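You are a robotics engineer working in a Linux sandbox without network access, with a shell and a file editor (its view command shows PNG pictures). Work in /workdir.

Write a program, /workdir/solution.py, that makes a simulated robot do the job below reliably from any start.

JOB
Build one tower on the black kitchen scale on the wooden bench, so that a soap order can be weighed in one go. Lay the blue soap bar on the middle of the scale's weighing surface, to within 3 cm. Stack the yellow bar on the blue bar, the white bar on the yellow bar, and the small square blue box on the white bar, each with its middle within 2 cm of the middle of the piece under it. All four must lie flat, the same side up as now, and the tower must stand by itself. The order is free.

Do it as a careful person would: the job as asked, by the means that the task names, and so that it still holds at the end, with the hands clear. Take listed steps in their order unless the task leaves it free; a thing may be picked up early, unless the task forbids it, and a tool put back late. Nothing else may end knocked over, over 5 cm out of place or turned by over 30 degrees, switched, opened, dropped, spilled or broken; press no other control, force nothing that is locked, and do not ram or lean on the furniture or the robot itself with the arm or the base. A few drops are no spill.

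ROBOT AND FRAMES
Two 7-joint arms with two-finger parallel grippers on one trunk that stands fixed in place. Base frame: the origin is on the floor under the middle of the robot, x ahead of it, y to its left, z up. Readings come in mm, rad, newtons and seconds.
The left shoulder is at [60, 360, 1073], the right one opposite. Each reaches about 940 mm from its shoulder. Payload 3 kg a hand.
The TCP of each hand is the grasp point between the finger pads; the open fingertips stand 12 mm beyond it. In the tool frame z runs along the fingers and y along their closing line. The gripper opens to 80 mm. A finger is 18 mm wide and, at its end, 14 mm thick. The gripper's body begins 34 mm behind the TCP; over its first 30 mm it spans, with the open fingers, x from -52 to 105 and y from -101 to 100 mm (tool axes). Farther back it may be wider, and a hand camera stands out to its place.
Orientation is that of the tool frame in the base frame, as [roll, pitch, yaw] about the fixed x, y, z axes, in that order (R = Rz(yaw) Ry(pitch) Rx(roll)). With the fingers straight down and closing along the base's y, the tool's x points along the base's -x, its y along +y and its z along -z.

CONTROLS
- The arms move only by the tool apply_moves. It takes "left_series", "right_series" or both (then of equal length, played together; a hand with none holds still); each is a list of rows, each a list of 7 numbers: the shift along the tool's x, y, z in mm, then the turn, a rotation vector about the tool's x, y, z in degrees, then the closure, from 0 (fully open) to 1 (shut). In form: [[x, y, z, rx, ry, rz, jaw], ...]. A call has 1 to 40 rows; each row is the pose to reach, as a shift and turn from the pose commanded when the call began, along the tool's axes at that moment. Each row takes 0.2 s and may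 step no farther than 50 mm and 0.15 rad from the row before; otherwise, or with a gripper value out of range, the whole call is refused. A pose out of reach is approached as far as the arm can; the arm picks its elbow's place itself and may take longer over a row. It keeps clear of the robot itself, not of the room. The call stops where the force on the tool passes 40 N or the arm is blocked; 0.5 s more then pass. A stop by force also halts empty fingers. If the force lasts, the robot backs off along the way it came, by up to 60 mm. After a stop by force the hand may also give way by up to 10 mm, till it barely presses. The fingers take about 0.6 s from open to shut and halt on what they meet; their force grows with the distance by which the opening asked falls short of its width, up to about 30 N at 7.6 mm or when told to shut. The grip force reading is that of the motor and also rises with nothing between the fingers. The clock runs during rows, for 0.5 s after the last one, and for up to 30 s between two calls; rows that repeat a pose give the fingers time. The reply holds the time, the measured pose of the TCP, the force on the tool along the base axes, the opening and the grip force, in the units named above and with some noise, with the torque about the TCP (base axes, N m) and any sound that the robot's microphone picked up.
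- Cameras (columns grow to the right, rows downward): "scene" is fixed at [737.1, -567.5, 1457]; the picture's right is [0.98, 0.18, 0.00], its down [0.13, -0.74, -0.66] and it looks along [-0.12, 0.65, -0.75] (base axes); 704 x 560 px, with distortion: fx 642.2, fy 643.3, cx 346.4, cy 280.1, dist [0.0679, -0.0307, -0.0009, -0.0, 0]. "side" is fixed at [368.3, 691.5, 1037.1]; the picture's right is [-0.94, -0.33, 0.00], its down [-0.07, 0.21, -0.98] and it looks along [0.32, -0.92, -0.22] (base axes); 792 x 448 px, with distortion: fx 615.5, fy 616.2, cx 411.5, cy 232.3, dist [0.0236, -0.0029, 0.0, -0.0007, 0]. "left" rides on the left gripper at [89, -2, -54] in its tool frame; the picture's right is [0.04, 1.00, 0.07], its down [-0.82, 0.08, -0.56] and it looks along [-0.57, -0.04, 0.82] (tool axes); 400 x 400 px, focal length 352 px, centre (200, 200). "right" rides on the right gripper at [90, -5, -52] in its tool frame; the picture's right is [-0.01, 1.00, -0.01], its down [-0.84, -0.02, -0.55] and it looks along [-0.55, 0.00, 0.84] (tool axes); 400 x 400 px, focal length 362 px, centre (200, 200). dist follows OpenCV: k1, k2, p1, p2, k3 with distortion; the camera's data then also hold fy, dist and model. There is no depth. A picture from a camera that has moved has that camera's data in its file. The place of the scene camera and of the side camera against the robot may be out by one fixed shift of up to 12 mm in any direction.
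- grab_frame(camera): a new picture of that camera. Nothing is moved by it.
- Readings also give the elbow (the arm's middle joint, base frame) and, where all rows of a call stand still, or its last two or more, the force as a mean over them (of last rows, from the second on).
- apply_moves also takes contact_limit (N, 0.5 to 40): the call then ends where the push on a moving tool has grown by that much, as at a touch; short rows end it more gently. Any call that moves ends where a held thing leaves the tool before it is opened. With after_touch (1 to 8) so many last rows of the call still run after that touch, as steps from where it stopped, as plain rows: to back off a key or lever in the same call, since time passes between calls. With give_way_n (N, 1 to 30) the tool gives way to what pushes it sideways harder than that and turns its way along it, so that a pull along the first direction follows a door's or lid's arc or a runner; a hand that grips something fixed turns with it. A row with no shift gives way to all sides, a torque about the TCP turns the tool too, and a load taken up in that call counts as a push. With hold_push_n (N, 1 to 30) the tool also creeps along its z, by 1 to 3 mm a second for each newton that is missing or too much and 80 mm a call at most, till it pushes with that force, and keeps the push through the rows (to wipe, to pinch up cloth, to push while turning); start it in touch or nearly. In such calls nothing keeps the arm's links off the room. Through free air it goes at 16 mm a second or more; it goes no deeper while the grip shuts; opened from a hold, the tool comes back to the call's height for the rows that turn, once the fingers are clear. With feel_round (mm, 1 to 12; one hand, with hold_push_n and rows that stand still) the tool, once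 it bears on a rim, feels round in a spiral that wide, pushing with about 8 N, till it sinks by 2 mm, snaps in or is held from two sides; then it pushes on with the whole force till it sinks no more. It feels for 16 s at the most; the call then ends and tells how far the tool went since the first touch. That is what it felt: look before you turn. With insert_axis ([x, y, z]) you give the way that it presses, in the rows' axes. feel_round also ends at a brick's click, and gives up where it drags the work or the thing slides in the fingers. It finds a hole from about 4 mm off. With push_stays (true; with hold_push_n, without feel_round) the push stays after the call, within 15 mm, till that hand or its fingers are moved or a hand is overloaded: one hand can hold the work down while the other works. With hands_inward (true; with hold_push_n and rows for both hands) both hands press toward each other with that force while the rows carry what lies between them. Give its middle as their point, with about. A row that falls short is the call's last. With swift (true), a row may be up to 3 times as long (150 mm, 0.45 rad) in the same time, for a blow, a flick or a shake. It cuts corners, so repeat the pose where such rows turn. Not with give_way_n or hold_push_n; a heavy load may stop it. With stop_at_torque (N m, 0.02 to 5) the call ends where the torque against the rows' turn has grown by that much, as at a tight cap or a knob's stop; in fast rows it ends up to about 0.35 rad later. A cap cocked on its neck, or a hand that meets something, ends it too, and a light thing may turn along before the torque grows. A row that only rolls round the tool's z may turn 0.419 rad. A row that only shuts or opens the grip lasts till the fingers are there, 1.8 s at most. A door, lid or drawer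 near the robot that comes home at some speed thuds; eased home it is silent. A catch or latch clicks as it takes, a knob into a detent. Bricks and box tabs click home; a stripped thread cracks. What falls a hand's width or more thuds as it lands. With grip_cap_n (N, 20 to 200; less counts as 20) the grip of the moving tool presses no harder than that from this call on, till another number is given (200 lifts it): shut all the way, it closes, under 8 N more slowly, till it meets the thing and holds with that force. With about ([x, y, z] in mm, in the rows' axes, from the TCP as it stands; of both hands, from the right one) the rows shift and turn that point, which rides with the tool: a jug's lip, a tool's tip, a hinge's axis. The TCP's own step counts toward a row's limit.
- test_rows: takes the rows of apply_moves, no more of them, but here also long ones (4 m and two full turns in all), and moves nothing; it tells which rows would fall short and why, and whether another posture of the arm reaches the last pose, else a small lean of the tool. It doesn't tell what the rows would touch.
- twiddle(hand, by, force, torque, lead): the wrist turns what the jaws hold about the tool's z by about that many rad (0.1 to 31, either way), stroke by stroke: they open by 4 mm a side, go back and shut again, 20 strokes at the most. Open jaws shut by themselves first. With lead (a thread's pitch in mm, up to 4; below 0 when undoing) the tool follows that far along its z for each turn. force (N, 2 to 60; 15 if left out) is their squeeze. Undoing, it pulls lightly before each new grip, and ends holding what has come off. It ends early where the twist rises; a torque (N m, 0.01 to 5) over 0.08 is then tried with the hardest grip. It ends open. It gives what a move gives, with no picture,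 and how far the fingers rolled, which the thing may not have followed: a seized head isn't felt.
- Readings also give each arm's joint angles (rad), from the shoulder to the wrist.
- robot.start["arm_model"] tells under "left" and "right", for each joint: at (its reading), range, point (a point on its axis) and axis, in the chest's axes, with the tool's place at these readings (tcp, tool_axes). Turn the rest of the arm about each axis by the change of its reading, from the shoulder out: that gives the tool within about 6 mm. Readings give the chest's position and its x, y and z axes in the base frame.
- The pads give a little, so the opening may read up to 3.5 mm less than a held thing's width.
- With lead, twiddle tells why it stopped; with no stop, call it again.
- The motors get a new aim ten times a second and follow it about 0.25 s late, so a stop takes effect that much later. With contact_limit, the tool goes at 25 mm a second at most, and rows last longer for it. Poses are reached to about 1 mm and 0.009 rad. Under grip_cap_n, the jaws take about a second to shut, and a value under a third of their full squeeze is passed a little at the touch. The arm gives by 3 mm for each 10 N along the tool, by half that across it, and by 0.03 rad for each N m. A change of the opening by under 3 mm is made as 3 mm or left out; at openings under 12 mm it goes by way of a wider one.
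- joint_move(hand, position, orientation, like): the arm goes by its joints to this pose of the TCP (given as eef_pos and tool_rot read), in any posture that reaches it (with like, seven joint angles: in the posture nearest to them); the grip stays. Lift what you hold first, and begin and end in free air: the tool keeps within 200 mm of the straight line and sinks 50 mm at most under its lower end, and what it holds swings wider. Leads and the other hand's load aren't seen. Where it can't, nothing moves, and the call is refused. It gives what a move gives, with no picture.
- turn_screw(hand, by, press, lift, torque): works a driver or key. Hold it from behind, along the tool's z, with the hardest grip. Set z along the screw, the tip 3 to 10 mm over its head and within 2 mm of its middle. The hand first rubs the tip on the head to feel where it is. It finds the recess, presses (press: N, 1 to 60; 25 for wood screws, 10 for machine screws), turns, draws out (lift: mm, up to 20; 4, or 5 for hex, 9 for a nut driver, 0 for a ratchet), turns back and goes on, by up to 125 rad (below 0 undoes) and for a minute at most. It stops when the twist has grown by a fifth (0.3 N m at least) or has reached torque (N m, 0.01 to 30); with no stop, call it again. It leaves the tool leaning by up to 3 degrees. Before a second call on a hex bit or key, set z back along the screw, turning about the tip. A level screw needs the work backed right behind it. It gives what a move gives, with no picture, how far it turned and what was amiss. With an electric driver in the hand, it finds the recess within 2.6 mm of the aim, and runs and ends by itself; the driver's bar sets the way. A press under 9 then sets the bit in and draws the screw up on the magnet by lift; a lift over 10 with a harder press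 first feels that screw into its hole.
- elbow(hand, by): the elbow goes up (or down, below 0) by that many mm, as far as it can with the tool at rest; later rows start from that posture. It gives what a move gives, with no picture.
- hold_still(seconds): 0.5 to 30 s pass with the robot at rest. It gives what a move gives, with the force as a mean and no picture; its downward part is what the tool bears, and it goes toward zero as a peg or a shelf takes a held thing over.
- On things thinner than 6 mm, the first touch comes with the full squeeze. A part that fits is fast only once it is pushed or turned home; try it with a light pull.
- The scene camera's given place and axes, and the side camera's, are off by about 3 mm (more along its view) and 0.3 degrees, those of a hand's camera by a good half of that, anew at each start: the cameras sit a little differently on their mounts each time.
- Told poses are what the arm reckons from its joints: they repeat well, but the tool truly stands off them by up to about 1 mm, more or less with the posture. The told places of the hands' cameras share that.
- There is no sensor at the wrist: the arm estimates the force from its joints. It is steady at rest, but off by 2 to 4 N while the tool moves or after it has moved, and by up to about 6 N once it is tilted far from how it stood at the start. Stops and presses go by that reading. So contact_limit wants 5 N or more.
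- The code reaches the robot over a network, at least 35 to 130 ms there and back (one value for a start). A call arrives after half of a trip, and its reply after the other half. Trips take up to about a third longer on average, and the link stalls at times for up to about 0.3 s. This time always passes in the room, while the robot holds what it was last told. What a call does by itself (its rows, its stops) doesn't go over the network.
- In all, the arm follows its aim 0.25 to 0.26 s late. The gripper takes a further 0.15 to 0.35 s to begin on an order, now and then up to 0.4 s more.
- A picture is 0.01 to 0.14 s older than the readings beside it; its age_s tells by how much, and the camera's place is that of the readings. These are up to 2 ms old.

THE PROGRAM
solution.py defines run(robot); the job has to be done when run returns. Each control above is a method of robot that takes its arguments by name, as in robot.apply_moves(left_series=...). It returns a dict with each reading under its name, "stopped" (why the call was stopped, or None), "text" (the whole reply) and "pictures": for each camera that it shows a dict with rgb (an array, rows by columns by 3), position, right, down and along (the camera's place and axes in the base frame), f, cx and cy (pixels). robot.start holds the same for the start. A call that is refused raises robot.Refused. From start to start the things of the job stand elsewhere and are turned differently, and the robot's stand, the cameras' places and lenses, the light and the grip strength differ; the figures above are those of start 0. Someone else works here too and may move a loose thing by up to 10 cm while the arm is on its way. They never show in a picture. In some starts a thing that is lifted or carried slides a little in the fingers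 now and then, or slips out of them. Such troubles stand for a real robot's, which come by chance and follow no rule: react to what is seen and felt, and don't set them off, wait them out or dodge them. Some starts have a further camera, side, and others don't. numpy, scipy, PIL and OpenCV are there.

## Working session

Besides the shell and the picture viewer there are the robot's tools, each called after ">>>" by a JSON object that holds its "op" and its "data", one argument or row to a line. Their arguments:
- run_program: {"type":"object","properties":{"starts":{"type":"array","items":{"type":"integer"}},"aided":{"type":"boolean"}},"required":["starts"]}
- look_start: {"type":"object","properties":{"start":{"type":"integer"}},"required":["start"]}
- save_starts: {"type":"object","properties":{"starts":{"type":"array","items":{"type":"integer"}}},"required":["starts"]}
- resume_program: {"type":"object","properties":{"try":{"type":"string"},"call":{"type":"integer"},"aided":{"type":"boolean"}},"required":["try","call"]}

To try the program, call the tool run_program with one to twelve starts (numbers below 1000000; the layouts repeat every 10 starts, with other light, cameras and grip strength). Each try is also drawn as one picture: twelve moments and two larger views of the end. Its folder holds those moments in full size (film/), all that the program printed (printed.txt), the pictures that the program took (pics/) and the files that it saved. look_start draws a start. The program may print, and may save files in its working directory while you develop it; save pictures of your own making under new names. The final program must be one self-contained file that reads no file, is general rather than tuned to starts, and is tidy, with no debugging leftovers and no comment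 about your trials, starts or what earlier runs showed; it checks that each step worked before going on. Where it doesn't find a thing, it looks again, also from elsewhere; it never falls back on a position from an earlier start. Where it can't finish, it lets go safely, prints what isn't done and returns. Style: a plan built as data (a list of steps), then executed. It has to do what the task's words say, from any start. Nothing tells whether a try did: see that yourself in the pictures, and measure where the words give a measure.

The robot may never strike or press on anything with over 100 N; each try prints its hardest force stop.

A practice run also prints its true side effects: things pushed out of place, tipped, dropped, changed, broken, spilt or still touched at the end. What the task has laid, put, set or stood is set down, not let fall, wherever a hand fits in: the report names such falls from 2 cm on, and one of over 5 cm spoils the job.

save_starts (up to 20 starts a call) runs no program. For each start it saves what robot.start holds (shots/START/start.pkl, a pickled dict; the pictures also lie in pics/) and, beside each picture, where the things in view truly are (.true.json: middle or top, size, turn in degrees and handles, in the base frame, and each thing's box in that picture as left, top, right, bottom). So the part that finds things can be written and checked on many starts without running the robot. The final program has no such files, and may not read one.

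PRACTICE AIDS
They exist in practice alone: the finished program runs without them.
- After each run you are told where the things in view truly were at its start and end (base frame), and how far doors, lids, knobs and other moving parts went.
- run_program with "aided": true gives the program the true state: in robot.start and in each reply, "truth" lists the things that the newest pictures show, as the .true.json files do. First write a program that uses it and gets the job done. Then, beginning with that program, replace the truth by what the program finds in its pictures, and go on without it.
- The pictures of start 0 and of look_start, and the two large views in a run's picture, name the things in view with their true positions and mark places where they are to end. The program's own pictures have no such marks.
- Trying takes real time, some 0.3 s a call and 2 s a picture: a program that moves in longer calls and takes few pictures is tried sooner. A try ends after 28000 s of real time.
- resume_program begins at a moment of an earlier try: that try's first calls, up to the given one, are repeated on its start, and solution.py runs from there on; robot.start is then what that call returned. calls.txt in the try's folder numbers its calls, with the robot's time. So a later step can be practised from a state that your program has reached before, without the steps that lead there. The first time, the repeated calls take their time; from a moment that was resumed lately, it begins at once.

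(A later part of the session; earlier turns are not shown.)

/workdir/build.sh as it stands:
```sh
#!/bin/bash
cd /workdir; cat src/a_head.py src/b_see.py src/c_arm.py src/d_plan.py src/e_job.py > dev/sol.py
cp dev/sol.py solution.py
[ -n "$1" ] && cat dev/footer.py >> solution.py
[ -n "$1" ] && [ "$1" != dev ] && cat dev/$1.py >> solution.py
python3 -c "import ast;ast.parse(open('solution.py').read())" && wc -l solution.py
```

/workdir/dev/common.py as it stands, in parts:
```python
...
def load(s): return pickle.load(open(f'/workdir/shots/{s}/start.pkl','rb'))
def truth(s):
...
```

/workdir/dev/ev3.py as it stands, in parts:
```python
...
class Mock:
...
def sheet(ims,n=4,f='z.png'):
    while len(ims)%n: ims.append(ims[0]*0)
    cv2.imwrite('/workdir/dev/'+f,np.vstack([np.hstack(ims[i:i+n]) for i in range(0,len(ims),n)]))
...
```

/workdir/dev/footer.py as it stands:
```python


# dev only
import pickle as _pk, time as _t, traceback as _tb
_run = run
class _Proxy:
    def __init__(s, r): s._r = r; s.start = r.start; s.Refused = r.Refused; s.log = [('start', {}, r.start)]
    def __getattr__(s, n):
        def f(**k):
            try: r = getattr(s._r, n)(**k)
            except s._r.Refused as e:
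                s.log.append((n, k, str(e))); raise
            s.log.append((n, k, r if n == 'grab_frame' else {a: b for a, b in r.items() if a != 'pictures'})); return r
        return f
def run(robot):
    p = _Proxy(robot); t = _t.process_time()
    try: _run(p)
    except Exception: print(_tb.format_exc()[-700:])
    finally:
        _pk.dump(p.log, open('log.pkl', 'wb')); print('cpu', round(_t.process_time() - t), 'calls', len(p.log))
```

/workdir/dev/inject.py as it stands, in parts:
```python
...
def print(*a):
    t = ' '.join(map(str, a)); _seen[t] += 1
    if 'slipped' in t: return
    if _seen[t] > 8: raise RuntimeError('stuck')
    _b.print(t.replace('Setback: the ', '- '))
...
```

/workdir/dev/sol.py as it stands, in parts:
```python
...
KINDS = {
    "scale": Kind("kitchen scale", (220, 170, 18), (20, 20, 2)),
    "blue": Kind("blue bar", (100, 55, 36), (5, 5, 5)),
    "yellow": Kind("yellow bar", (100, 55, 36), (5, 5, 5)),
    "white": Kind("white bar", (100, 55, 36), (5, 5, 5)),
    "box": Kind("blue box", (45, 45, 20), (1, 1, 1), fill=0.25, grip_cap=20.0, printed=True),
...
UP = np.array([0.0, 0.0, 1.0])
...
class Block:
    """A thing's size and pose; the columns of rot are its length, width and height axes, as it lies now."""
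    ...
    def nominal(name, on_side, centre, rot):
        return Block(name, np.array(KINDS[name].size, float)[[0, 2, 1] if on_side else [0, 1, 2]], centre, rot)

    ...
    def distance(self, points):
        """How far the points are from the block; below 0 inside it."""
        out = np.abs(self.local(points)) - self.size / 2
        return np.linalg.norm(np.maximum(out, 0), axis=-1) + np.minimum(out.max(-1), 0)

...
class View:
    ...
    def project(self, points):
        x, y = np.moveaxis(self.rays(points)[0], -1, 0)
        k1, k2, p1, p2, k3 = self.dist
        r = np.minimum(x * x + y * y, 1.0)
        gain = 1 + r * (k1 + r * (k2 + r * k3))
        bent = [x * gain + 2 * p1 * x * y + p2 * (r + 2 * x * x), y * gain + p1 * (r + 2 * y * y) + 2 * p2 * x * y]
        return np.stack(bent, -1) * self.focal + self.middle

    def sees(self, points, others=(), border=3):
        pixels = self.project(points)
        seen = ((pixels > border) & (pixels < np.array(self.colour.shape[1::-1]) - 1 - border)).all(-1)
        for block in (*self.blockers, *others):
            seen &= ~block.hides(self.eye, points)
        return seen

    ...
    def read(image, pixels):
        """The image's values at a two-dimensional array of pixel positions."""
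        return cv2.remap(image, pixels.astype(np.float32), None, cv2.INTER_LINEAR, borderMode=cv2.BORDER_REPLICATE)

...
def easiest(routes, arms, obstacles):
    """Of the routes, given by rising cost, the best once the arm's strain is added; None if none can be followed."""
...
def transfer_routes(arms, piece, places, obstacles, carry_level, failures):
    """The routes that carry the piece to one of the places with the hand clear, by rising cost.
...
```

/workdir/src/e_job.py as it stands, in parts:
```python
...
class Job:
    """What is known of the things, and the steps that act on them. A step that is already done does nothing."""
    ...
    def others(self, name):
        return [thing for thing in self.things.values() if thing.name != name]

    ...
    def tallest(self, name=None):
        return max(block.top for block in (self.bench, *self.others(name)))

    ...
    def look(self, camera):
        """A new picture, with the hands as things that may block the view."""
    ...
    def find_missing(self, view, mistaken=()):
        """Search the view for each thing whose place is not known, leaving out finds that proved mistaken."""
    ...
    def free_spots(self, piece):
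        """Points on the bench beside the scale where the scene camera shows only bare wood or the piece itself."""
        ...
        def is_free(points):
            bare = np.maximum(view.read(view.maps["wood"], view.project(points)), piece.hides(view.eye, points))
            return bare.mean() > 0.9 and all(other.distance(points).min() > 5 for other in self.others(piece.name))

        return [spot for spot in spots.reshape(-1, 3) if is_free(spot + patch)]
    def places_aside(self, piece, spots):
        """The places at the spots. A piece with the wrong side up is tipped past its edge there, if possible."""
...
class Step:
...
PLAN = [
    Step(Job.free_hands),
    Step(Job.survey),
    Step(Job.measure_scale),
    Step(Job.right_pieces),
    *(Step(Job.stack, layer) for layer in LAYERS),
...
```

```bash
cd /workdir/dev && cat > ev13.py <<'E'
from ev3 import *
from functools import partial
out=[];ims=[]
for s in range(int(sys.argv[1]),int(sys.argv[2])):
    d=load(s); t=truth(s)
    if len(t)<6: continue
    m=Mock(d); m.pic=d['pictures']['scene']; j=Job(m); v=j.look('scene'); j.find_missing(v)
    if len(j.things)<5: print(s,'missing'); continue
    row=[]
    for n in list(KINDS)[1:]:
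        p=j.things[n]; sp=j.free_spots(p); t0=time.time()
        r=easiest(transfer_routes(j.body.arms,p,j.places_aside(p,sp),partial(j.obstacles,n),j.tallest(n)+20,j.failures),j.body.arms,[j.bench,*j.things.values()])
        row.append(f"{n}:{len(sp)} {'ok' if r else 'NONE'} {time.time()-t0:.0f}s")
        if n=='box':
            im=m.pic['rgb'][...,::-1].copy()
            for q in sp: cv2.circle(im,tuple(v.project(q).astype(int)),4,(0,255,0),-1)
            ims.append(cv2.resize(im,(440,350)))
    print(s,row,flush=True)
sheet(ims[:12],4)
E
timeout 550 python3 ev13.py 0 30
```

```text
0 ['blue:13 ok 0s', 'yellow:13 ok 0s', 'white:14 ok 0s', 'box:14 ok 0s']
1 missing
2 ['blue:14 ok 0s', 'yellow:18 ok 0s', 'white:14 ok 0s', 'box:11 ok 0s']
3 ['blue:17 ok 0s', 'yellow:22 ok 0s', 'white:19 ok 0s', 'box:16 ok 0s']
4 ['blue:22 ok 0s', 'yellow:16 ok 0s', 'white:14 ok 0s', 'box:16 ok 0s']
5 ['blue:13 ok 0s', 'yellow:14 ok 0s', 'white:12 ok 0s', 'box:11 ok 0s']
6 ['blue:20 ok 0s', 'yellow:17 ok 0s', 'white:17 ok 0s', 'box:15 ok 0s']
7 ['blue:15 ok 0s', 'yellow:15 ok 0s', 'white:19 ok 0s', 'box:18 ok 0s']
8 ['blue:18 ok 0s', 'yellow:17 ok 0s', 'white:12 ok 0s', 'box:13 ok 0s']
9 ['blue:19 ok 0s', 'yellow:23 ok 0s', 'white:21 ok 0s', 'box:18 ok 0s']
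11 ['blue:11 ok 0s', 'yellow:15 ok 0s', 'white:15 ok 0s', 'box:10 ok 0s']
12 ['blue:13 ok 0s', 'yellow:17 ok 0s', 'white:13 ok 0s', 'box:11 ok 0s']
13 ['blue:20 ok 0s', 'yellow:22 ok 0s', 'white:22 ok 0s', 'box:19 ok 0s']
14 ['blue:20 ok 0s', 'yellow:15 ok 0s', 'white:13 ok 0s', 'box:15 ok 0s']
15 ['blue:13 ok 0s', 'yellow:14 ok 0s', 'white:12 ok 0s', 'box:11 ok 0s']
16 ['blue:20 ok 0s', 'yellow:17 ok 0s', 'white:17 ok 0s', 'box:16 ok 0s']
17 ['blue:14 ok 0s', 'yellow:12 ok 0s', 'white:16 ok 0s', 'box:16 ok 0s']
18 ['blue:18 ok 0s', 'yellow:17 ok 0s', 'white:12 ok 0s', 'box:13 ok 0s']
19 ['blue:19 ok 0s', 'yellow:24 ok 0s', 'white:21 ok 0s', 'box:18 ok 0s']
20 ['blue:15 ok 0s', 'yellow:14 ok 0s', 'white:15 ok 0s', 'box:16 ok 0s']
21 ['blue:13 ok 0s', 'yellow:18 ok 0s', 'white:18 ok 0s', 'box:12 ok 0s']
22 ['blue:14 ok 0s', 'yellow:18 ok 0s', 'white:14 ok 0s', 'box:12 ok 0s']
23 ['blue:18 ok 0s', 'yellow:20 ok 0s', 'white:22 ok 0s', 'box:17 ok 0s']
24 ['blue:20 ok 0s', 'yellow:16 ok 0s', 'white:14 ok 0s', 'box:15 ok 0s']
25 ['blue:13 ok 0s', 'yellow:14 ok 0s', 'white:12 ok 0s', 'box:11 ok 0s']
26 ['blue:20 ok 0s', 'yellow:17 ok 0s', 'white:17 ok 0s', 'box:15 ok 0s']
27 ['blue:11 ok 0s', 'yellow:9 ok 0s', 'white:13 ok 0s', 'box:10 ok 0s']
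28 ['blue:18 ok 0s', 'yellow:14 ok 0s', 'white:9 ok 0s', 'box:11 ok 0s']
29 ['blue:19 ok 0s', 'yellow:23 ok 0s', 'white:21 ok 0s', 'box:18 ok 0s']
```

View /workdir/dev/z.png

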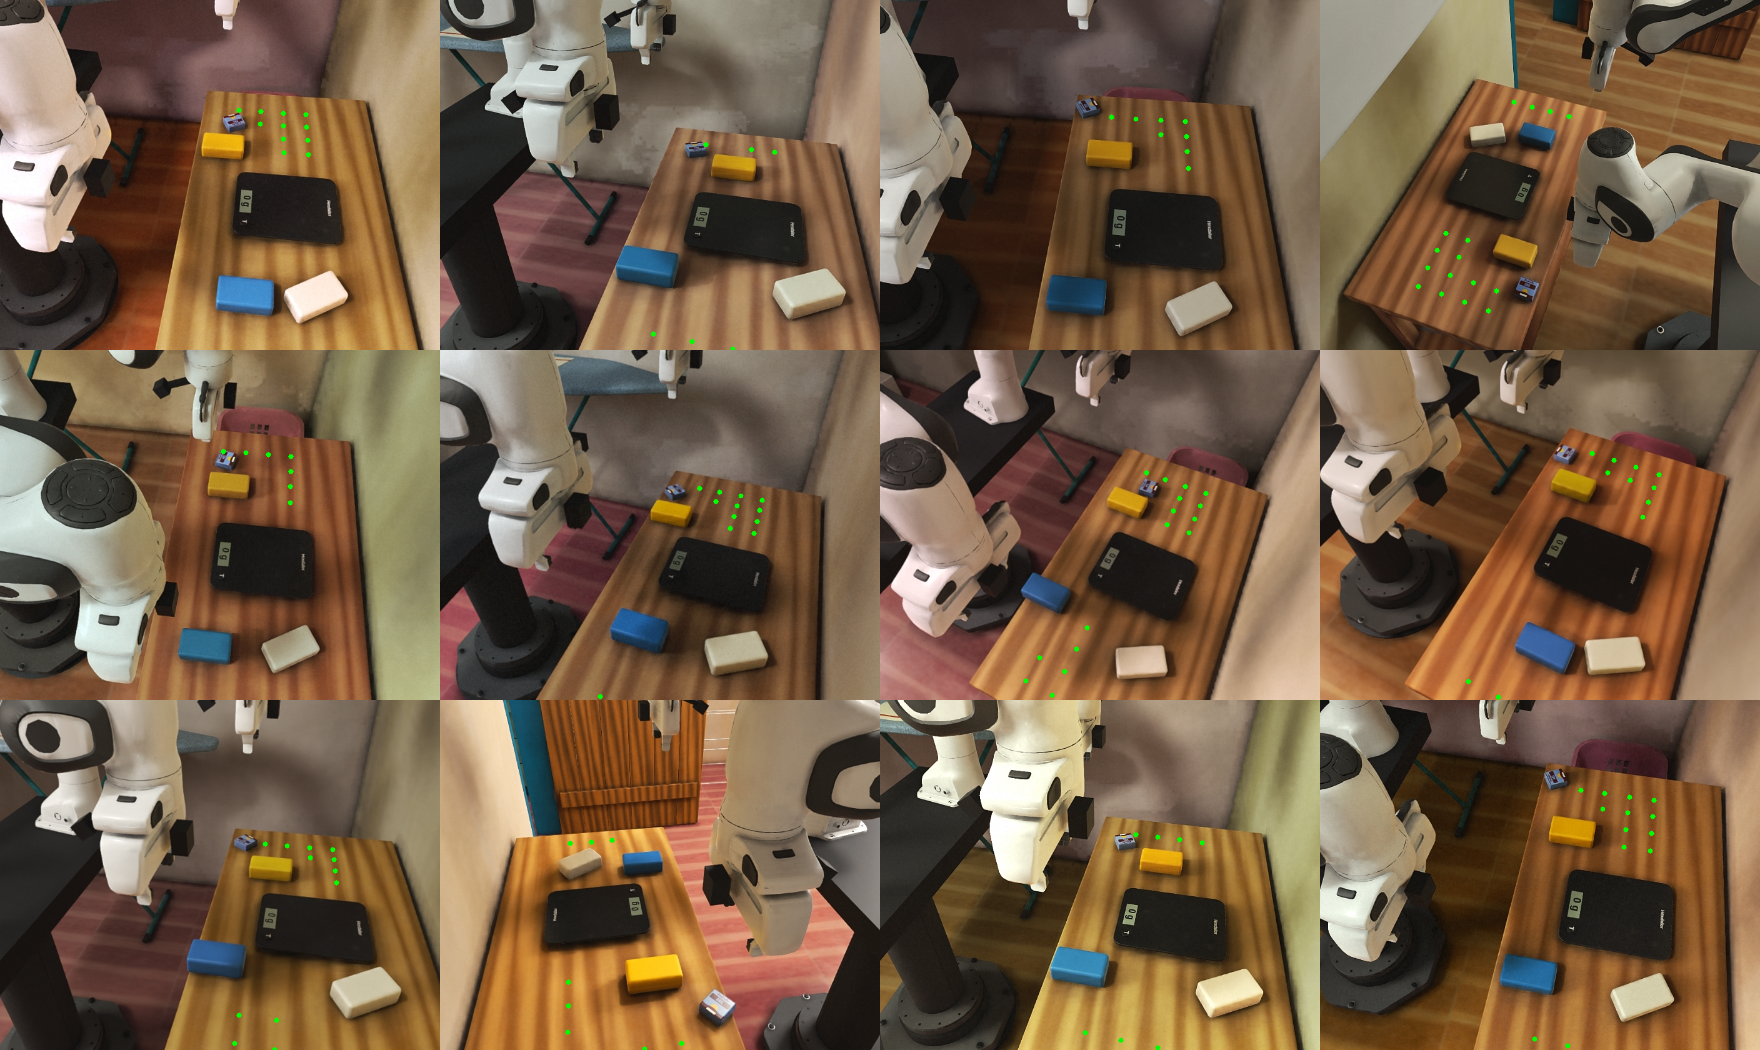

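```bash
cd /workdir && python3 - <<'E'
p='src/e_job.py'; s=open(p).read()
s=s.replace('''            return bare.mean() > 0.9 and all(other.distance(points).min() > 5 for other in self.others(piece.name))
''','''            room = min(other.distance(points).min() for other in self.others(piece.name))
            return room > 5 and np.mean(bare * view.sees(points)) > 0.9
''')
open(p,'w').write(s)
E
./build.sh dev; cd dev; timeout 550 python3 ev13.py 0 60 | awk '{print}' | cut -c1-100 | grep -E "NONE|:[0-4] |missing"; echo done
cat > wrong.py <<'E'

# dev only: plant wrong beliefs, with no free spot the first time
_measure, _spots, _once = Job.measure_scale, Job.free_spots, Counter()
def _m(self):
    _measure(self)
    for n in ('blue', 'white'):
        if not _once[n]:
            _once[n] = 1; p = self.things[n]
            self.things[n] = self.history[n].located = Block.nominal(n, True, p.centre + 9.5 * UP, p.rot); break
def _s(self, piece):
    return [] if piece.name == 'blue' else _spots(self, piece)
PLAN[2] = Step(_m); Job.free_spots = _s
E
cd ..; ./build.sh wrong
```

```text
1419 solution.py
1 missing
2 ['blue:6 ok 0s', 'yellow:10 ok 0s', 'white:5 ok 0s', 'box:3 ok 0s']
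8 ['blue:13 ok 0s', 'yellow:13 ok 0s', 'white:8 NONE 2s', 'box:9 ok 0s']
12 ['blue:6 ok 0s', 'yellow:10 ok 0s', 'white:5 ok 0s', 'box:4 ok 0s']
18 ['blue:10 ok 0s', 'yellow:13 ok 0s', 'white:8 NONE 2s', 'box:9 ok 0s']
32 ['blue:6 ok 0s', 'yellow:10 ok 0s', 'white:5 ok 0s', 'box:4 ok 0s']
33 missing
38 ['blue:7 ok 0s', 'yellow:7 ok 0s', 'white:3 NONE 1s', 'box:4 ok 0s']
42 ['blue:6 ok 0s', 'yellow:10 ok 0s', 'white:4 ok 0s', 'box:4 ok 0s']
48 missing
49 missing
52 ['blue:5 ok 0s', 'yellow:10 ok 0s', 'white:4 ok 0s', 'box:4 ok 0s']
done
1431 solution.py
```

>>> {"op": "run_program", "data": {
  "starts": [9195,9196],
  "aided": true
}}

```text
start 9195: the program ran to its end; ended at 201 s after 122 calls; force stops 0; side effects: none; picture: runs/025_start9195/film.png
truly, at the start (base frame, mm): laundry soap bar middle [684.0, -254.0, 768.0], turned -179.0 degrees; kitchen scale pan top [800.0, -45.0, 768.0], turned -89.0 degrees; laundry soap bar middle [685.0, 148.0, 768.0], turned -179.0 degrees; laundry soap bar middle [848.0, -238.0, 768.0], turned -149.0 degrees; laundry blue box middle [668.0, 236.0, 760.0], turned 78.0 degrees; kitchen scale tare button middle [697.0, -101.0, 769.0], slid to -0.0 (shut 0.0, open 2.0); kitchen scale middle [782.0, -45.0, 759.0], turned -89.0 degrees
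truly, at the end (base frame, mm): laundry soap bar middle [801.0, -45.0, 786.0], turned -179.0 degrees; kitchen scale pan top [800.0, -45.0, 768.0], turned -89.0 degrees; laundry soap bar middle [800.0, -47.0, 822.0], turned -179.0 degrees; laundry soap bar middle [799.0, -49.0, 858.0], turned -179.0 degrees; laundry blue box middle [799.0, -50.0, 886.0], turned 91.0 degrees; kitchen scale tare button middle [697.0, -101.0, 769.0], slid to -0.0 (shut 0.0, open 2.0)
truly, parts that move: kitchen scale tare button slides from 0 (shut) to 2 (open) mm: -0 at the start, -0 to -0 on the way, -0 at the end; laundry light switch turns from -8 (shut) to 8 (open) degrees: 8 at the start, 8 to 8 on the way, 8 at the end
Setback: the blue bar is not where it was expected.
Setback: the white bar is not where it was expected.
The blue bar lies 2 mm from its place on the kitchen scale.
The yellow bar lies 2 mm from its place on the blue bar.
The white bar lies 2 mm from its place on the yellow bar.
The blue box lies 3 mm from its place on the white bar.
cpu 13 calls 123

start 9196: the program ran to its end; ended at 231 s after 133 calls; force stops 0; side effects: none; picture: runs/025_start9196/film.png
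truly, at the start (base frame, mm): laundry soap bar middle [631.0, -278.0, 762.0], turned 177.0 degrees; kitchen scale pan top [761.0, -86.0, 762.0], turned -93.0 degrees; laundry soap bar middle [598.0, 84.0, 762.0], turned 177.0 degrees; laundry soap bar middle [811.0, -276.0, 762.0], turned -153.0 degrees; laundry blue box middle [581.0, 193.0, 754.0], turned -45.0 degrees; kitchen scale tare button middle [654.0, -135.0, 763.0], slid to -0.0 (shut 0.0, open 2.0); kitchen scale middle [743.0, -85.0, 753.0], turned -93.0 degrees
truly, at the end (base frame, mm): laundry soap bar middle [763.0, -88.0, 780.0], turned 176.0 degrees; kitchen scale pan top [761.0, -86.0, 762.0], turned -93.0 degrees; laundry soap bar middle [762.0, -90.0, 816.0], turned 177.0 degrees; laundry soap bar middle [761.0, -91.0, 852.0], turned 177.0 degrees; laundry blue box middle [761.0, -93.0, 880.0], turned -93.0 degrees; kitchen scale tare button middle [654.0, -135.0, 763.0], slid to -0.0 (shut 0.0, open 2.0)
truly, parts that move: kitchen scale tare button slides from 0 (shut) to 2 (open) mm: -0 at the start, -0 to -0 on the way, -0 at the end
Setback: the blue bar is not where it was expected.
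Setback: the white bar is not where it was expected.
Setback: the white bar is not where it was expected.
The blue bar lies 2 mm from its place on the kitchen scale.
The yellow bar lies 1 mm from its place on the blue bar.
The white bar lies 2 mm from its place on the yellow bar.
The blue box lies 2 mm from its place on the white bar.
cpu 16 calls 134
```

```bash
cd /workdir && ./build.sh inject
```

```text
1477 solution.py
```

>>> {"op": "run_program", "data": {
  "starts": [7102,7108,7115,7124],
  "aided": true
}}

```text
start 7102: the program ran to its end; ended at 952 s after 518 calls; force stops 0; side effects: packet on the floor; packet was dropped, not set down; picture: runs/026_start7102/film.png
truly, at the start (base frame, mm): laundry soap bar middle [603.0, -227.0, 761.0], turned -178.0 degrees; kitchen scale pan top [774.0, -71.0, 761.0], turned -88.0 degrees; laundry soap bar middle [712.0, 121.0, 761.0], turned -178.0 degrees; laundry soap bar middle [871.0, -220.0, 761.0], turned -148.0 degrees; laundry blue box middle [606.0, 194.0, 753.0], turned -154.0 degrees; kitchen scale tare button middle [671.0, -129.0, 762.0], slid to -0.0 (shut 0.0, open 2.0); kitchen scale middle [756.0, -71.0, 752.0], turned -88.0 degrees
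truly, at the end (base frame, mm): laundry soap bar middle [777.0, -68.0, 779.0], turned -178.0 degrees; kitchen scale pan top [774.0, -71.0, 761.0], turned -88.0 degrees; laundry soap bar middle [775.0, -69.0, 815.0], turned -178.0 degrees; laundry soap bar middle [774.0, -69.0, 851.0], turned -178.0 degrees; laundry blue box middle [-60.0, 425.0, 3.0], turned 100.0 degrees; kitchen scale tare button middle [671.0, -129.0, 762.0], slid to -0.0 (shut 0.0, open 2.0); kitchen scale middle [756.0, -71.0, 752.0], turned -88.0 degrees
truly, parts that move: kitchen scale tare button slides from 0 (shut) to 2 (open) mm: -0 at the start, -0 to -0 on the way, -0 at the end
- veto.
- blue bar is not where it was expected.
DROP yellow [755. -11. 839.] 116 []
DROP white [784. -82. 875.] 160 [(814, -124, 788, 90)]
- white bar had the wrong side up.
DROP box [730.  -3. 907.] 320 []
- blue box is not where it was expected.
- blue box is not where it was expected.
- blue box is not where it was expected.
DROP box [769. -61. 906.] 361 []
- blue box is not where it was expected.
DROP box [772. -68. 907.] 384 [(757, -9, 771, 180)]
- blue box is not where it was expected.
- blue box does not lie well.
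- blue box is not where it was expected.
- blue box is not where it was expected.
- blue box is not where it was expected.
 self.locate(name, route.hand, 20)
    ~~~~~~~~~~~^^^^^^^^^^^^^^^^^^^^^^
  File "solution.py", line 1175, in locate
    raise Setback(f"the {KINDS[name].label} is not where it was expected")
<run_path>.- blue box is not where it was expected

During handling of the above exception, another exception occurred:

Traceback (most recent call last):
  File "solution.py", line 1416, in run
    try: _run(p)
         ~~~~^^^
  File "solution.py", line 1390, in run
    print(f"Setback: {setback}.")
    ~~~~~^^^^^^^^^^^^^^^^^^^^^^^^
  File "solution.py", line 1459, in print
    if _seen[t] > 8: raise RuntimeError('stuck')
                     ^^^^^^^^^^^^^^^^^^^^^^^^^^^
RuntimeError: stuck

cpu 56 calls 519

start 7108: the program ran to its end; ended at 791 s after 419 calls; force stops 0; side effects: packet was dropped, not set down; picture: runs/026_start7108/film.png
truly, at the start (base frame, mm): laundry soap bar middle [768.0, -198.0, 759.0], turned -177.0 degrees; kitchen scale pan top [791.0, 20.0, 759.0], turned -87.0 degrees; laundry soap bar middle [644.0, 193.0, 759.0], turned -177.0 degrees; laundry soap bar middle [886.0, -151.0, 759.0], turned -147.0 degrees; laundry blue box middle [574.0, 290.0, 751.0], turned -91.0 degrees; kitchen scale tare button middle [690.0, -40.0, 760.0], slid to -0.0 (shut 0.0, open 2.0); kitchen scale middle [773.0, 20.0, 750.0], turned -87.0 degrees
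truly, at the end (base frame, mm): laundry soap bar middle [790.0, 20.0, 777.0], turned -173.0 degrees; kitchen scale pan top [791.0, 20.0, 759.0], turned -87.0 degrees; laundry soap bar middle [786.0, 34.0, 813.0], turned -171.0 degrees; laundry soap bar middle [785.0, 34.0, 849.0], turned -171.0 degrees; laundry blue box middle [785.0, 34.0, 877.0], turned -171.0 degrees
truly, parts that move: kitchen scale tare button slides from 0 (shut) to 2 (open) mm: -0 at the start, -0 to -0 on the way, -0 at the end; laundry light switch turns from -8 (shut) to 8 (open) degrees: 8 at the start, 8 to 8 on the way, 8 at the end
- veto.
DROP yellow [789.  20. 839.] 81 []
DROP white [800.   2. 875.] 125 []
drag white [820. -36. 778.]
- white bar had to be moved aside first.
DROP box [749.  79. 905.] 212 []
- blue box is not where it was expected.
DROP box [771.  55. 906.] 236 []
- blue box had the wrong side up.
- blue box had the wrong side up.
- blue box had the wrong side up.
DROP box [761.  62. 906.] 368 []
- blue box is not where it was expected.
- blue box is not where it was expected.
- blue box is not where it was expected.
TILTS [0, 0, 0, 0]
The blue bar lies 15 mm from its place on the kitchen scale.
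The yellow bar lies 1 mm from its place on the blue bar.
The white bar lies 1 mm from its place on the yellow bar.
The blue box lies 1 mm from its place on the white bar.
cpu 60 calls 420

start 7115: the program ran to its end; ended at 1102 s after 558 calls; force stops 1, the hardest at 40 N; side effects: packet tipped; packet on the floor; packet was dropped, not set down; picture: runs/026_start7115/film.png
truly, at the start (base frame, mm): laundry soap bar middle [684.0, -254.0, 768.0], turned -179.0 degrees; kitchen scale pan top [800.0, -45.0, 768.0], turned -89.0 degrees; laundry soap bar middle [685.0, 148.0, 768.0], turned -179.0 degrees; laundry soap bar middle [848.0, -238.0, 768.0], turned -149.0 degrees; laundry blue box middle [668.0, 236.0, 760.0], turned 78.0 degrees; kitchen scale middle [782.0, -45.0, 759.0], turned -89.0 degrees; kitchen scale tare button middle [697.0, -101.0, 769.0], slid to -0.0 (shut 0.0, open 2.0)
truly, at the end (base frame, mm): 
truly, parts that move: kitchen scale tare button slides from 0 (shut) to 2 (open) mm: -0 at the start, -0 to -0 on the way, -0 at the end; laundry light switch turns from -8 (shut) to 8 (open) degrees: 8 at the start, 8 to 8 on the way, 8 at the end
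- blue bar is not where it was expected.
- veto.
DROP yellow [760.  16. 846.] 96 [(741, 63, 777, 23)]
DROP white [806. -92. 882.] 140 [(829, -192, 777, 90)]
- white bar is not where it was expected.
DROP box [787. -40. 915.] 225 [(799, -55, 858, 180), (759, 60, 769, 153)]
- blue box had the wrong side up.
Setback: not found: blue box.
Setback: not found: blue box.
Setback: not found: blue box.
Setback: not found: blue box.
Setback: not found: blue box.
Setback: not found: blue box.
Setback: not found: blue box.
Setback: not found: blue box.
  File "solution.py", line 1387, in run
    step.action(job, *step.arguments)
    ~~~~~~~~~~~^^^^^^^^^^^^^^^^^^^^^^
  File "solution.py", line 1119, in survey
    raise Setback("not found: " + ", ".join(missing))
<run_path>.Setback: not found: blue box

During handling of the above exception, another exception occurred:

Traceback (most recent call last):
  File "solution.py", line 1416, in run
    try: _run(p)
         ~~~~^^^
  File "solution.py", line 1390, in run
    print(f"Setback: {setback}.")
    ~~~~~^^^^^^^^^^^^^^^^^^^^^^^^
  File "solution.py", line 1459, in print
    if _seen[t] > 8: raise RuntimeError('stuck')
                     ^^^^^^^^^^^^^^^^^^^^^^^^^^^
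RuntimeError: stuck

cpu 64 calls 559

start 7124: the program ran to its end; ended at 871 s after 455 calls; force stops 0; side effects: packet was dropped, not set down; picture: runs/026_start7124/film.png
truly, at the start (base frame, mm): laundry soap bar middle [709.0, -332.0, 770.0], turned 176.0 degrees; kitchen scale pan top [795.0, -139.0, 770.0], turned -94.0 degrees; laundry soap bar middle [659.0, 40.0, 770.0], turned 176.0 degrees; laundry soap bar middle [850.0, -297.0, 770.0], turned -154.0 degrees; laundry blue box middle [606.0, 123.0, 762.0], turned 174.0 degrees
truly, at the end (base frame, mm): laundry soap bar middle [798.0, -137.0, 788.0], turned 175.0 degrees; kitchen scale pan top [795.0, -139.0, 770.0], turned -94.0 degrees; laundry soap bar middle [798.0, -137.0, 824.0], turned 176.0 degrees; laundry soap bar middle [798.0, -138.0, 860.0], turned 174.0 degrees; laundry blue box middle [798.0, -137.0, 888.0], turned 173.0 degrees; kitchen scale tare button middle [687.0, -187.0, 771.0], slid to -0.0 (shut 0.0, open 2.0)
truly, parts that move: kitchen scale tare button slides from 0 (shut) to 2 (open) mm: -0 at the start, -0 to -0 on the way, -0 at the end
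- veto.
DROP yellow [ 784. -122.  849.] 81 []
DROP white [ 803. -154.  884.] 125 []
drag white [ 810. -199.  789.]
- white bar had to be moved aside first.
drag white [ 818. -265.  771.]
- white bar had to be moved aside first.
DROP box [ 773. -107.  918.] 213 []
DROP box [ 778. -122.  917.] 235 [(762, -76, 780, 180)]
- blue box had the wrong side up.
- blue box had the wrong side up.
DROP box [ 777. -106.  917.] 315 [(759, -27, 771, 154)]
- blue box is not where it was expected.
- blue box is not where it was expected.
- blue box is not where it was expected.
- blue box is not where it was expected.
drag box [815. -12. 763.]
- blue box had the wrong side up.
- blue box had the wrong side up.
- blue box had the wrong side up.
TILTS [0, 0, 0, 0]
The blue bar lies 1 mm from its place on the kitchen scale.
The yellow bar lies 1 mm from its place on the blue bar.
The white bar lies 1 mm from its place on the yellow bar.
The blue box lies 1 mm from its place on the white bar.
cpu 74 calls 456
```

```bash
cd /workdir/dev && cat trace.py; python3 replay.py 026_start7102 2>&1 | tail -42 | cut -c1-220
```

```text
import sys,pickle,glob,numpy as np
from scipy.spatial.transform import Rotation
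np.set_printoptions(precision=1,suppress=True,linewidth=200)
p=sorted(glob.glob(f'/workdir/runs/*_start{sys.argv[1]}/log.pkl'))[-1]; L=pickle.load(open(p,'rb'))
a,b=(int(sys.argv[2]),int(sys.argv[3])) if len(sys.argv)>2 else (1,len(L))
for i,(n,k,r) in enumerate(L):
    if not a<=i<b: continue
    if isinstance(r,str): print(i,n,'REFUSED',r[:150]); continue
    if n=='grab_frame': print(i,'look',k['camera']); continue
    h=k.get('hand') or ('left' if 'left_series' in k else 'right')
    R=Rotation.from_euler('xyz',r[h+'_tool_rot']).as_matrix()
    print(i,n[:5],h[0],f"t{r['time']:.0f}",np.array(r[h+'_eef_pos']),f"h{np.degrees(np.arctan2(R[1,0],R[0,0])):.0f} l{np.degrees(np.arcsin(R[2,0])):.0f} g{r[h+'_finger_gap']:.0f} Fz{r[h+'_ft_force'][2]:.0f}",'G' if 'contact_limit' in k else '',np.array(r[h+'_joint angles']) if n=='joint_move' or len(sys.argv)>4 else '',(r['stopped'] or '')[:60])
5   find blue blue[ 612 -207  781] y-0 t0 0.78
5   find yellow yellow[716 133 781] y2 t0 0.92
5   find white white[ 873 -197  781] y32 t0 1.0
5   find box box[614 205 773] y27 t0 0.85
19   find blue blue[ 601 -233  761] y1 t0 0.89
19   find yellow yellow[709 118 761] y3 t0 1.0
19   find white white[ 871 -224  761] y33 t0 1.0
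19   find box box[603 191 753] y26 t0 0.87
end 31 diverged at 31: apply_moves vs grab_frame
scale[756 -68 752] y2 t0 [220.   169.56  18.  ]
yellow[709 118 761] y3 t0 [100.  55.  36.]
white[ 871 -224  761] y33 t0 [100.  55.  36.]
box[603 191 753] y26 t0 [45. 45. 20.]
```

```bash
cd /workdir/dev && python3 replay.py 026_start7115 330 2>&1 | tail -30 | cut -c1-220; python3 trace.py 7115 225 290 | cut -c1-200
```

```text
5   find blue blue[ 681 -266  774] y0 t0 1.0
5   find yellow yellow[682 133 774] y1 t0 1.0
5   find white white[ 845 -250  774] y31 t0 0.88
5   find box box[664 220 766] y90 t0 0.78
19   find blue blue[ 679 -256  768] y0 t0 1.0
19   find yellow yellow[679 146 768] y1 t0 1.0
19   find white white[ 844 -239  768] y31 t0 0.9
19   find box box[661 234 760] y-1 t0 0.78
25   find blue None 0.0
25 locate blue[ 680 -257  768] y1 t0 -> None [(650, -175, 768, 0), (685, 148, 768, 0), (848, -238, 768, 0), (668, 236, 760, 0)]
Setback: the blue bar is not where it was expected.
29   find blue blue[ 646 -177  768] y-2 t0 1.0
end 46 diverged at 46: apply_moves vs grab_frame
scale[780 -47 759] y1 t0 [219.64 167.65  18.  ]
yellow[679 146 768] y1 t0 [100.  55.  36.]
white[ 844 -239  768] y31 t0 [100.  55.  36.]
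box[661 234 760] y-1 t0 [45. 45. 20.]
225 apply l t391 [780.3 -40.2 935.7] h-2 l20 g0 Fz-2   
226 apply l t394 [ 447.7  389.8 1023.2] h-2 l0 g0 Fz-2   
227 joint l t396 [ 448.9  391.7 1022.1] h7 l-0 g0 Fz-1  [-0.1 -0.4  0.   2.6 -0.   0.9 -3.1] 
228 look scene
229 joint r t399 [ 449.1 -390.7 1022.1] h-7 l0 g80 Fz-0  [ 0.6 -0.5 -0.7  2.6 -0.4  1.  -2.8] 
230 apply r t404 [ 818.   -46.9 1002.7] h0 l20 g80 Fz-2   
231 look right
232 apply r t408 [ 449.4 -390.8 1021.2] h0 l0 g80 Fz-0   
233 joint r t411 [ 449.5 -390.8 1022.5] h-7 l0 g80 Fz1  [-0.1 -0.4 -0.   2.6 -0.   0.9 -3.1] 
234 joint l t413 [ 448.9  391.6 1022.3] h7 l0 g0 Fz-0  [ 0.6 -0.5 -0.7  2.6 -0.4  1.  -2.8] 
235 apply l t417 [690.   55.  946.2] h-0 l20 g0 Fz-1   
236 look left
237 apply l t420 [ 448.9  391.9 1019.2] h-0 l1 g0 Fz-0   
238 joint l t422 [ 449.3  391.9 1022.1] h7 l0 g0 Fz-0  [-0.1 -0.4  0.   2.6  0.   0.9 -3.1] 
239 look scene
240 joint l t441 [ 448.9  391.5 1021.9] h7 l0 g0 Fz-1  [ 0.6 -0.5 -0.7  2.6 -0.4  1.  -2.8] 
241 apply l t443 [ 448.8  391.6 1021.9] h7 l0 g70 Fz-1   
242 apply l t448 [755.3  89.6 946. ] h93 l-9 g70 Fz-0   
243 look left
244 apply l t450 [757.   68.4 835.2] h94 l-6 g70 Fz1   
245 look left
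246 apply l t451 [757.1  70.8 825.6] h94 l-10 g70 Fz0   
247 apply l t454 [758.5  63.  777.3] h94 l-10 g70 Fz-1 G  
248 apply l t457 [758.5  62.7 777.2] h94 l-10 g44 Fz-0   
249 apply l t459 [758.3  62.8 922. ] h94 l-10 g44 Fz-1   
250 apply l t463 [657.6 120.9 922.7] h1 l20 g44 Fz-2   
251 apply l t464 [657.8 120.9 922.9] h1 l20 g44 Fz-2   
252 apply l t473 [658.4 121.4 804.2] h0 l20 g44 Fz-0 G  
253 apply l t475 [657.8 120.8 775.4] h1 l20 g44 Fz-0 G  
254 apply l t478 [658.2 120.7 769. ] h1 l20 g44 Fz1 G  stopped in row 8 (left hand): the force on the tool changed 
255 apply l t479 [658.2 120.6 768.6] h1 l20 g44 Fz-0 G  stopped in row 4 (left hand): the force on the tool changed 
256 apply l t480 [658.1 120.6 768.6] h1 l20 g70 Fz-2   
257 apply l t483 [620.  120.1 872. ] h1 l20 g70 Fz-1   
258 look left
259 apply l t485 [596.6 118.7 935.7] h1 l20 g70 Fz-1   
260 apply l t488 [ 450.1  391.6 1022.6] h1 l-0 g70 Fz-1   
261 joint l t491 [ 448.6  391.8 1022.1] h7 l0 g70 Fz0  [-0.1 -0.4 -0.   2.6 -0.   0.9 -3.1] 
262 look scene
263 look scene
264 look scene
265 joint l t496 [ 449.2  391.9 1021.6] h7 l0 g70 Fz1  [ 0.4 -0.5 -0.5  2.6 -0.3  0.9 -2.9] 
266 apply l t497 [ 449.   392.  1021.6] h7 l0 g70 Fz1   
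267 apply l t501 [659.4  -0.8 889.8] h90 l45 g70 Fz-1   
268 look left
269 apply l t503 [660.   77.4 809.3] h90 l45 g70 Fz0   
270 look left
271 apply l t504 [659.5  86.4 803.2] h91 l45 g70 Fz-1   
272 apply l t507 [660.6 122.1 767.2] h91 l45 g70 Fz-1 G  
273 apply l t510 [660.2 121.6 767.5] h91 l45 g44 Fz-1   
274 apply l t512 [659.9 122.6 921.4] h91 l45 g44 Fz-1   
275 apply l t516 [663.1 188.2 921.5] h30 l-7 g21 Fz-0   stopped in row 13 (left hand): the held thing left the tool;
276 hold_ r t517 [ 449.4 -390.8 1022.4] h-7 l0 g80 Fz-0   
277 apply l t518 [666.4 186.4 936.1] h30 l-7 g0 Fz-1   
278 apply l t520 [ 449.   391.8 1021.7] h30 l0 g0 Fz-1   
279 joint l t522 [ 449.1  391.6 1021.8] h7 l0 g0 Fz-1  [-0.1 -0.4 -0.   2.6 -0.   0.9 -3.1] 
280 look scene
281 joint r t524 [ 449.8 -391.1 1022.8] h-7 l0 g80 Fz-1  [ 0.6 -0.5 -0.7  2.6 -0.4  1.  -2.8] 
282 apply r t528 [ 816.4  -47.2 1002.1] h0 l20 g80 Fz-1   
283 look right
284 apply r t533 [ 450.8 -390.7 1020.8] h-0 l0 g80 Fz-0   
285 joint r t535 [ 449.  -391.  1022.5] h-7 l0 g80 Fz-1  [-0.1 -0.4 -0.   2.6 -0.   0.9 -3.1] 
286 joint r t537 [ 449.2 -391.2 1022. ] h-7 l0 g80 Fz-0  [-0.5 -0.5  0.4  2.6  0.2  0.9 -3.3] 
287 apply r t540 [ 818.1 -267.2 1003.9] h0 l20 g80 Fz-1   
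288 look right
289 apply r t543 [ 448.9 -391.3 1020.6] h0 l0 g80 Fz-1   
```

```bash
cd /workdir/dev && python3 trace.py 7102 384 480 | grep -v joint | cut -c1-170; cat slips.py
```

```text
384 apply l t688 [762.3 -67.8 929.5] h2 l25 g0 Fz-0   
385 apply l t691 [ 450.5  392.3 1021.7] h2 l0 g0 Fz1   
387 look scene
389 apply l t699 [690.4   1.2 962.4] h0 l20 g0 Fz-2   
390 look left
391 apply l t702 [ 449.1  391.  1020.9] h-0 l0 g0 Fz1   
393 look scene
395 apply l t712 [ 449.3  391.6 1021.8] h7 l0 g61 Fz-0   
396 apply l t716 [760.   73.9 923.8] h86 l-30 g61 Fz-2   
397 look left
398 apply l t717 [759.1  20.7 830.7] h85 l-30 g61 Fz-1   
399 look left
400 apply l t718 [758.3  16.1 823. ] h85 l-30 g61 Fz-1   
401 apply l t721 [755.5  -9.  778.8] h86 l-30 g61 Fz-0 G  
402 apply l t724 [755.6  -9.  778.7] h86 l-30 g44 Fz0   
403 apply l t726 [755.7  -9.5 907.1] h86 l-30 g44 Fz-2   
404 apply l t730 [772.4 -66.3 907.4] h-178 l-30 g44 Fz-0   
405 look scene
406 apply l t731 [773.1 -67.7 906.8] h-178 l-30 g44 Fz-1   
407 apply l t733 [773.1 -66.8 894.3] h-178 l-30 g44 Fz-1 G  
408 apply l t735 [773.1 -67.5 887. ] h-178 l-30 g44 Fz0 G  stopped in row 10 (left hand): the force on the tool changed
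409 apply l t737 [772.6 -67.4 887. ] h-178 l-30 g44 Fz0 G  stopped in row 4 (left hand): the force on the tool changed 
410 apply l t738 [772.6 -67.4 886.9] h-178 l-30 g61 Fz-0   
411 apply l t741 [717.5 -69.3 982.3] h-178 l-30 g61 Fz-1   
412 look left
413 apply l t744 [ 448.3  390.7 1019.4] h-178 l-0 g61 Fz-1   
415 look scene
416 look scene
417 look scene
419 apply l t754 [ 448.8  391.  1021.9] h7 l0 g69 Fz-1   
420 apply l t758 [ 651.4  -72.4 1005.7] h2 l45 g69 Fz-2   
421 look left
422 apply l t760 [728.7 -68.4 929.9] h1 l45 g69 Fz-2   
423 look left
424 apply l t761 [735.6 -68.  923.1] h2 l45 g69 Fz0   
425 apply l t764 [771.3 -67.2 886.4] h2 l45 g69 Fz-1 G  
426 apply l t767 [771.6 -67.3 886.6] h2 l45 g44 Fz-1   
427 apply l t768 [771.2 -67.4 914.5] h2 l45 g44 Fz-2   
428 apply l t771 [638.3 147.6 915.8] h1 l-31 g44 Fz-2   
429 apply l t772 [638.3 149.2 915.7] h2 l-31 g44 Fz-2   
430 apply l t778 [638.1 149.1 828.1] h2 l-30 g35 Fz0 G  stopped in row 30 (left hand): the held thing left the tool;
431 hold_ r t779 [ 449.8 -391.  1021.5] h-7 l0 g56 Fz1   
432 apply l t781 [696.9 150.5 929. ] h2 l-30 g0 Fz0   
433 apply l t784 [ 448.9  390.9 1021.5] h2 l0 g0 Fz0   
435 look scene
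437 apply l t790 [544.5 148.2 943. ] h-0 l20 g0 Fz1   
438 look left
439 apply l t793 [ 448.6  391.1 1021.5] h-0 l0 g0 Fz-1   
441 look scene
443 apply l t799 [541.2 147.7 930.7] h-0 l20 g0 Fz0   
444 look left
445 apply l t802 [ 450.4  391.4 1021.1] h-0 l0 g0 Fz-1   
447 look scene
449 apply l t811 [ 449.   390.8 1021.8] h7 l0 g70 Fz-1   
450 apply l t815 [610.5  26.8 883.2] h92 l45 g70 Fz0   
451 look left
452 apply l t816 [609.3 105.7 803.4] h92 l45 g70 Fz0   
453 look left
454 apply l t818 [608.8 111.6 795.9] h92 l45 g70 Fz0   
455 apply l t821 [607.2 147.2 760.9] h92 l45 g70 Fz1 G  
456 apply l t823 [607.4 147.  761.1] h92 l45 g44 Fz2   
457 apply l t826 [607.6 147.4 915.6] h92 l45 g44 Fz-1   
458 apply l t830 [628.3 184.6 915.8] h26 l-13 g20 Fz0   stopped in row 15 (left hand): the held thing left the tool;
459 hold_ r t831 [ 449.7 -391.  1021.8] h-7 l0 g56 Fz0   
460 apply l t832 [632.6 183.7 928.6] h26 l-13 g0 Fz-1   
461 apply l t834 [ 449.2  390.7 1022.2] h26 l0 g0 Fz0   
463 look scene
465 apply r t843 [794.4 -68.9 995. ] h0 l19 g56 Fz-0   
466 look right
467 apply r t847 [ 449.6 -389.9 1020.6] h-0 l0 g56 Fz-0   
470 apply r t855 [ 792.9 -287.4  994.9] h0 l20 g56 Fz-0   
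471 look right
472 apply r t858 [ 449.  -391.9 1020.6] h0 l0 g56 Fz-0   
475 apply r t864 [ 699.4 -109.  1002.8] h-0 l20 g56 Fz-0   
476 look right
477 apply r t867 [ 449.8 -392.6 1020.6] h-0 l0 g56 Fz1   
479 look scene
import pickle,glob,sys,numpy as np
np.set_printoptions(precision=0,suppress=True,linewidth=200)
for p in sorted(glob.glob('/workdir/runs/*/log.pkl')):
    if int(p.split('/')[-2][:3])<int(sys.argv[1]): continue
    L=pickle.load(open(p,'rb')); g=None
    for i,(n,k,r) in enumerate(L):
        if n!='apply_moves' or isinstance(r,str): continue
        h='left' if 'left_series' in k else 'right'
        if 'grip_cap_n' in k: g=r
        if 'left the tool' in (r['stopped'] or ''):
            print(p.split('/')[-2],i,h,'w',round(g[h+'_finger_gap']),'from',np.array(g[h+'_eef_pos']),'moved',np.subtract(r[h+'_eef_pos'],g[h+'_eef_pos']),'gap',r[h+'_finger_gap'],'F',r[h+'_gripper_force'],g[h+'_gripper_force'])
```

```bash
cd /workdir/dev && cat > tr.py <<'E'
import sys,pickle,glob
p=sorted(glob.glob(f'/workdir/runs/*_start{sys.argv[1]}/log.pkl'))[-1]; L=pickle.load(open(p,'rb')); last=None
for i,(n,k,r) in enumerate(L):
    if isinstance(r,str): continue
    T=r.get('truth',[]); T=T['things'] if isinstance(T,dict) else T
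    b=[(*map(int,t['centre']),int(t['tilt'])) for t in T if sys.argv[2] in t['name']]
    if b and b!=last: print(i,n,k.get('camera',''),b); last=b
E
python3 tr.py 7102 box; echo; python3 tr.py 7115 box
```

```text
0 start  [(606, 194, 753, 0)]
316 apply_moves  [(606, 194, 898, 0)]
317 apply_moves  [(700, 45, 753, 0)]
356 apply_moves  [(699, 45, 753, 0)]
357 apply_moves  [(699, 45, 899, 0)]
358 apply_moves  [(696, 85, 753, 0)]
379 apply_moves  [(695, 86, 753, 0)]
380 apply_moves  [(695, 87, 899, 0)]
381 apply_moves  [(757, -9, 771, 180)]
402 apply_moves  [(755, -9, 771, 180)]
403 apply_moves  [(756, -10, 899, 180)]
404 apply_moves  [(773, -66, 899, 180)]
405 grab_frame scene [(772, -67, 900, 180)]
406 apply_moves  [(773, -68, 899, 180)]
407 apply_moves  [(773, -67, 886, 180)]
408 apply_moves  [(773, -68, 879, 180)]
409 apply_moves  [(772, -68, 879, 180)]
426 apply_moves  [(772, -67, 879, 180)]
427 apply_moves  [(772, -67, 907, 180)]
428 apply_moves  [(631, 148, 913, 104)]
429 apply_moves  [(631, 149, 913, 104)]
430 apply_moves  [(608, 148, 753, 180)]
457 apply_moves  [(608, 148, 907, 180)]
458 apply_moves  [(-60, 425, 3, 0)]

0 start  [(668, 236, 760, 0)]
220 apply_moves  [(668, 237, 760, 0)]
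221 apply_moves  [(668, 238, 905, 0)]
222 apply_moves  [(759, 60, 769, 153)]
249 apply_moves  [(759, 60, 914, 153)]
250 apply_moves  [(660, 121, 914, 177)]
251 apply_moves  [(660, 121, 915, 177)]
252 apply_moves  [(661, 122, 796, 177)]
253 apply_moves  [(660, 121, 767, 177)]
254 apply_moves  [(660, 121, 761, 178)]
255 apply_moves  [(660, 121, 760, 179)]
256 apply_moves  [(660, 121, 760, 180)]
273 apply_moves  [(661, 121, 760, 180)]
274 apply_moves  [(660, 122, 913, 180)]
275 apply_moves  [(520, 196, 12, 178)]
```

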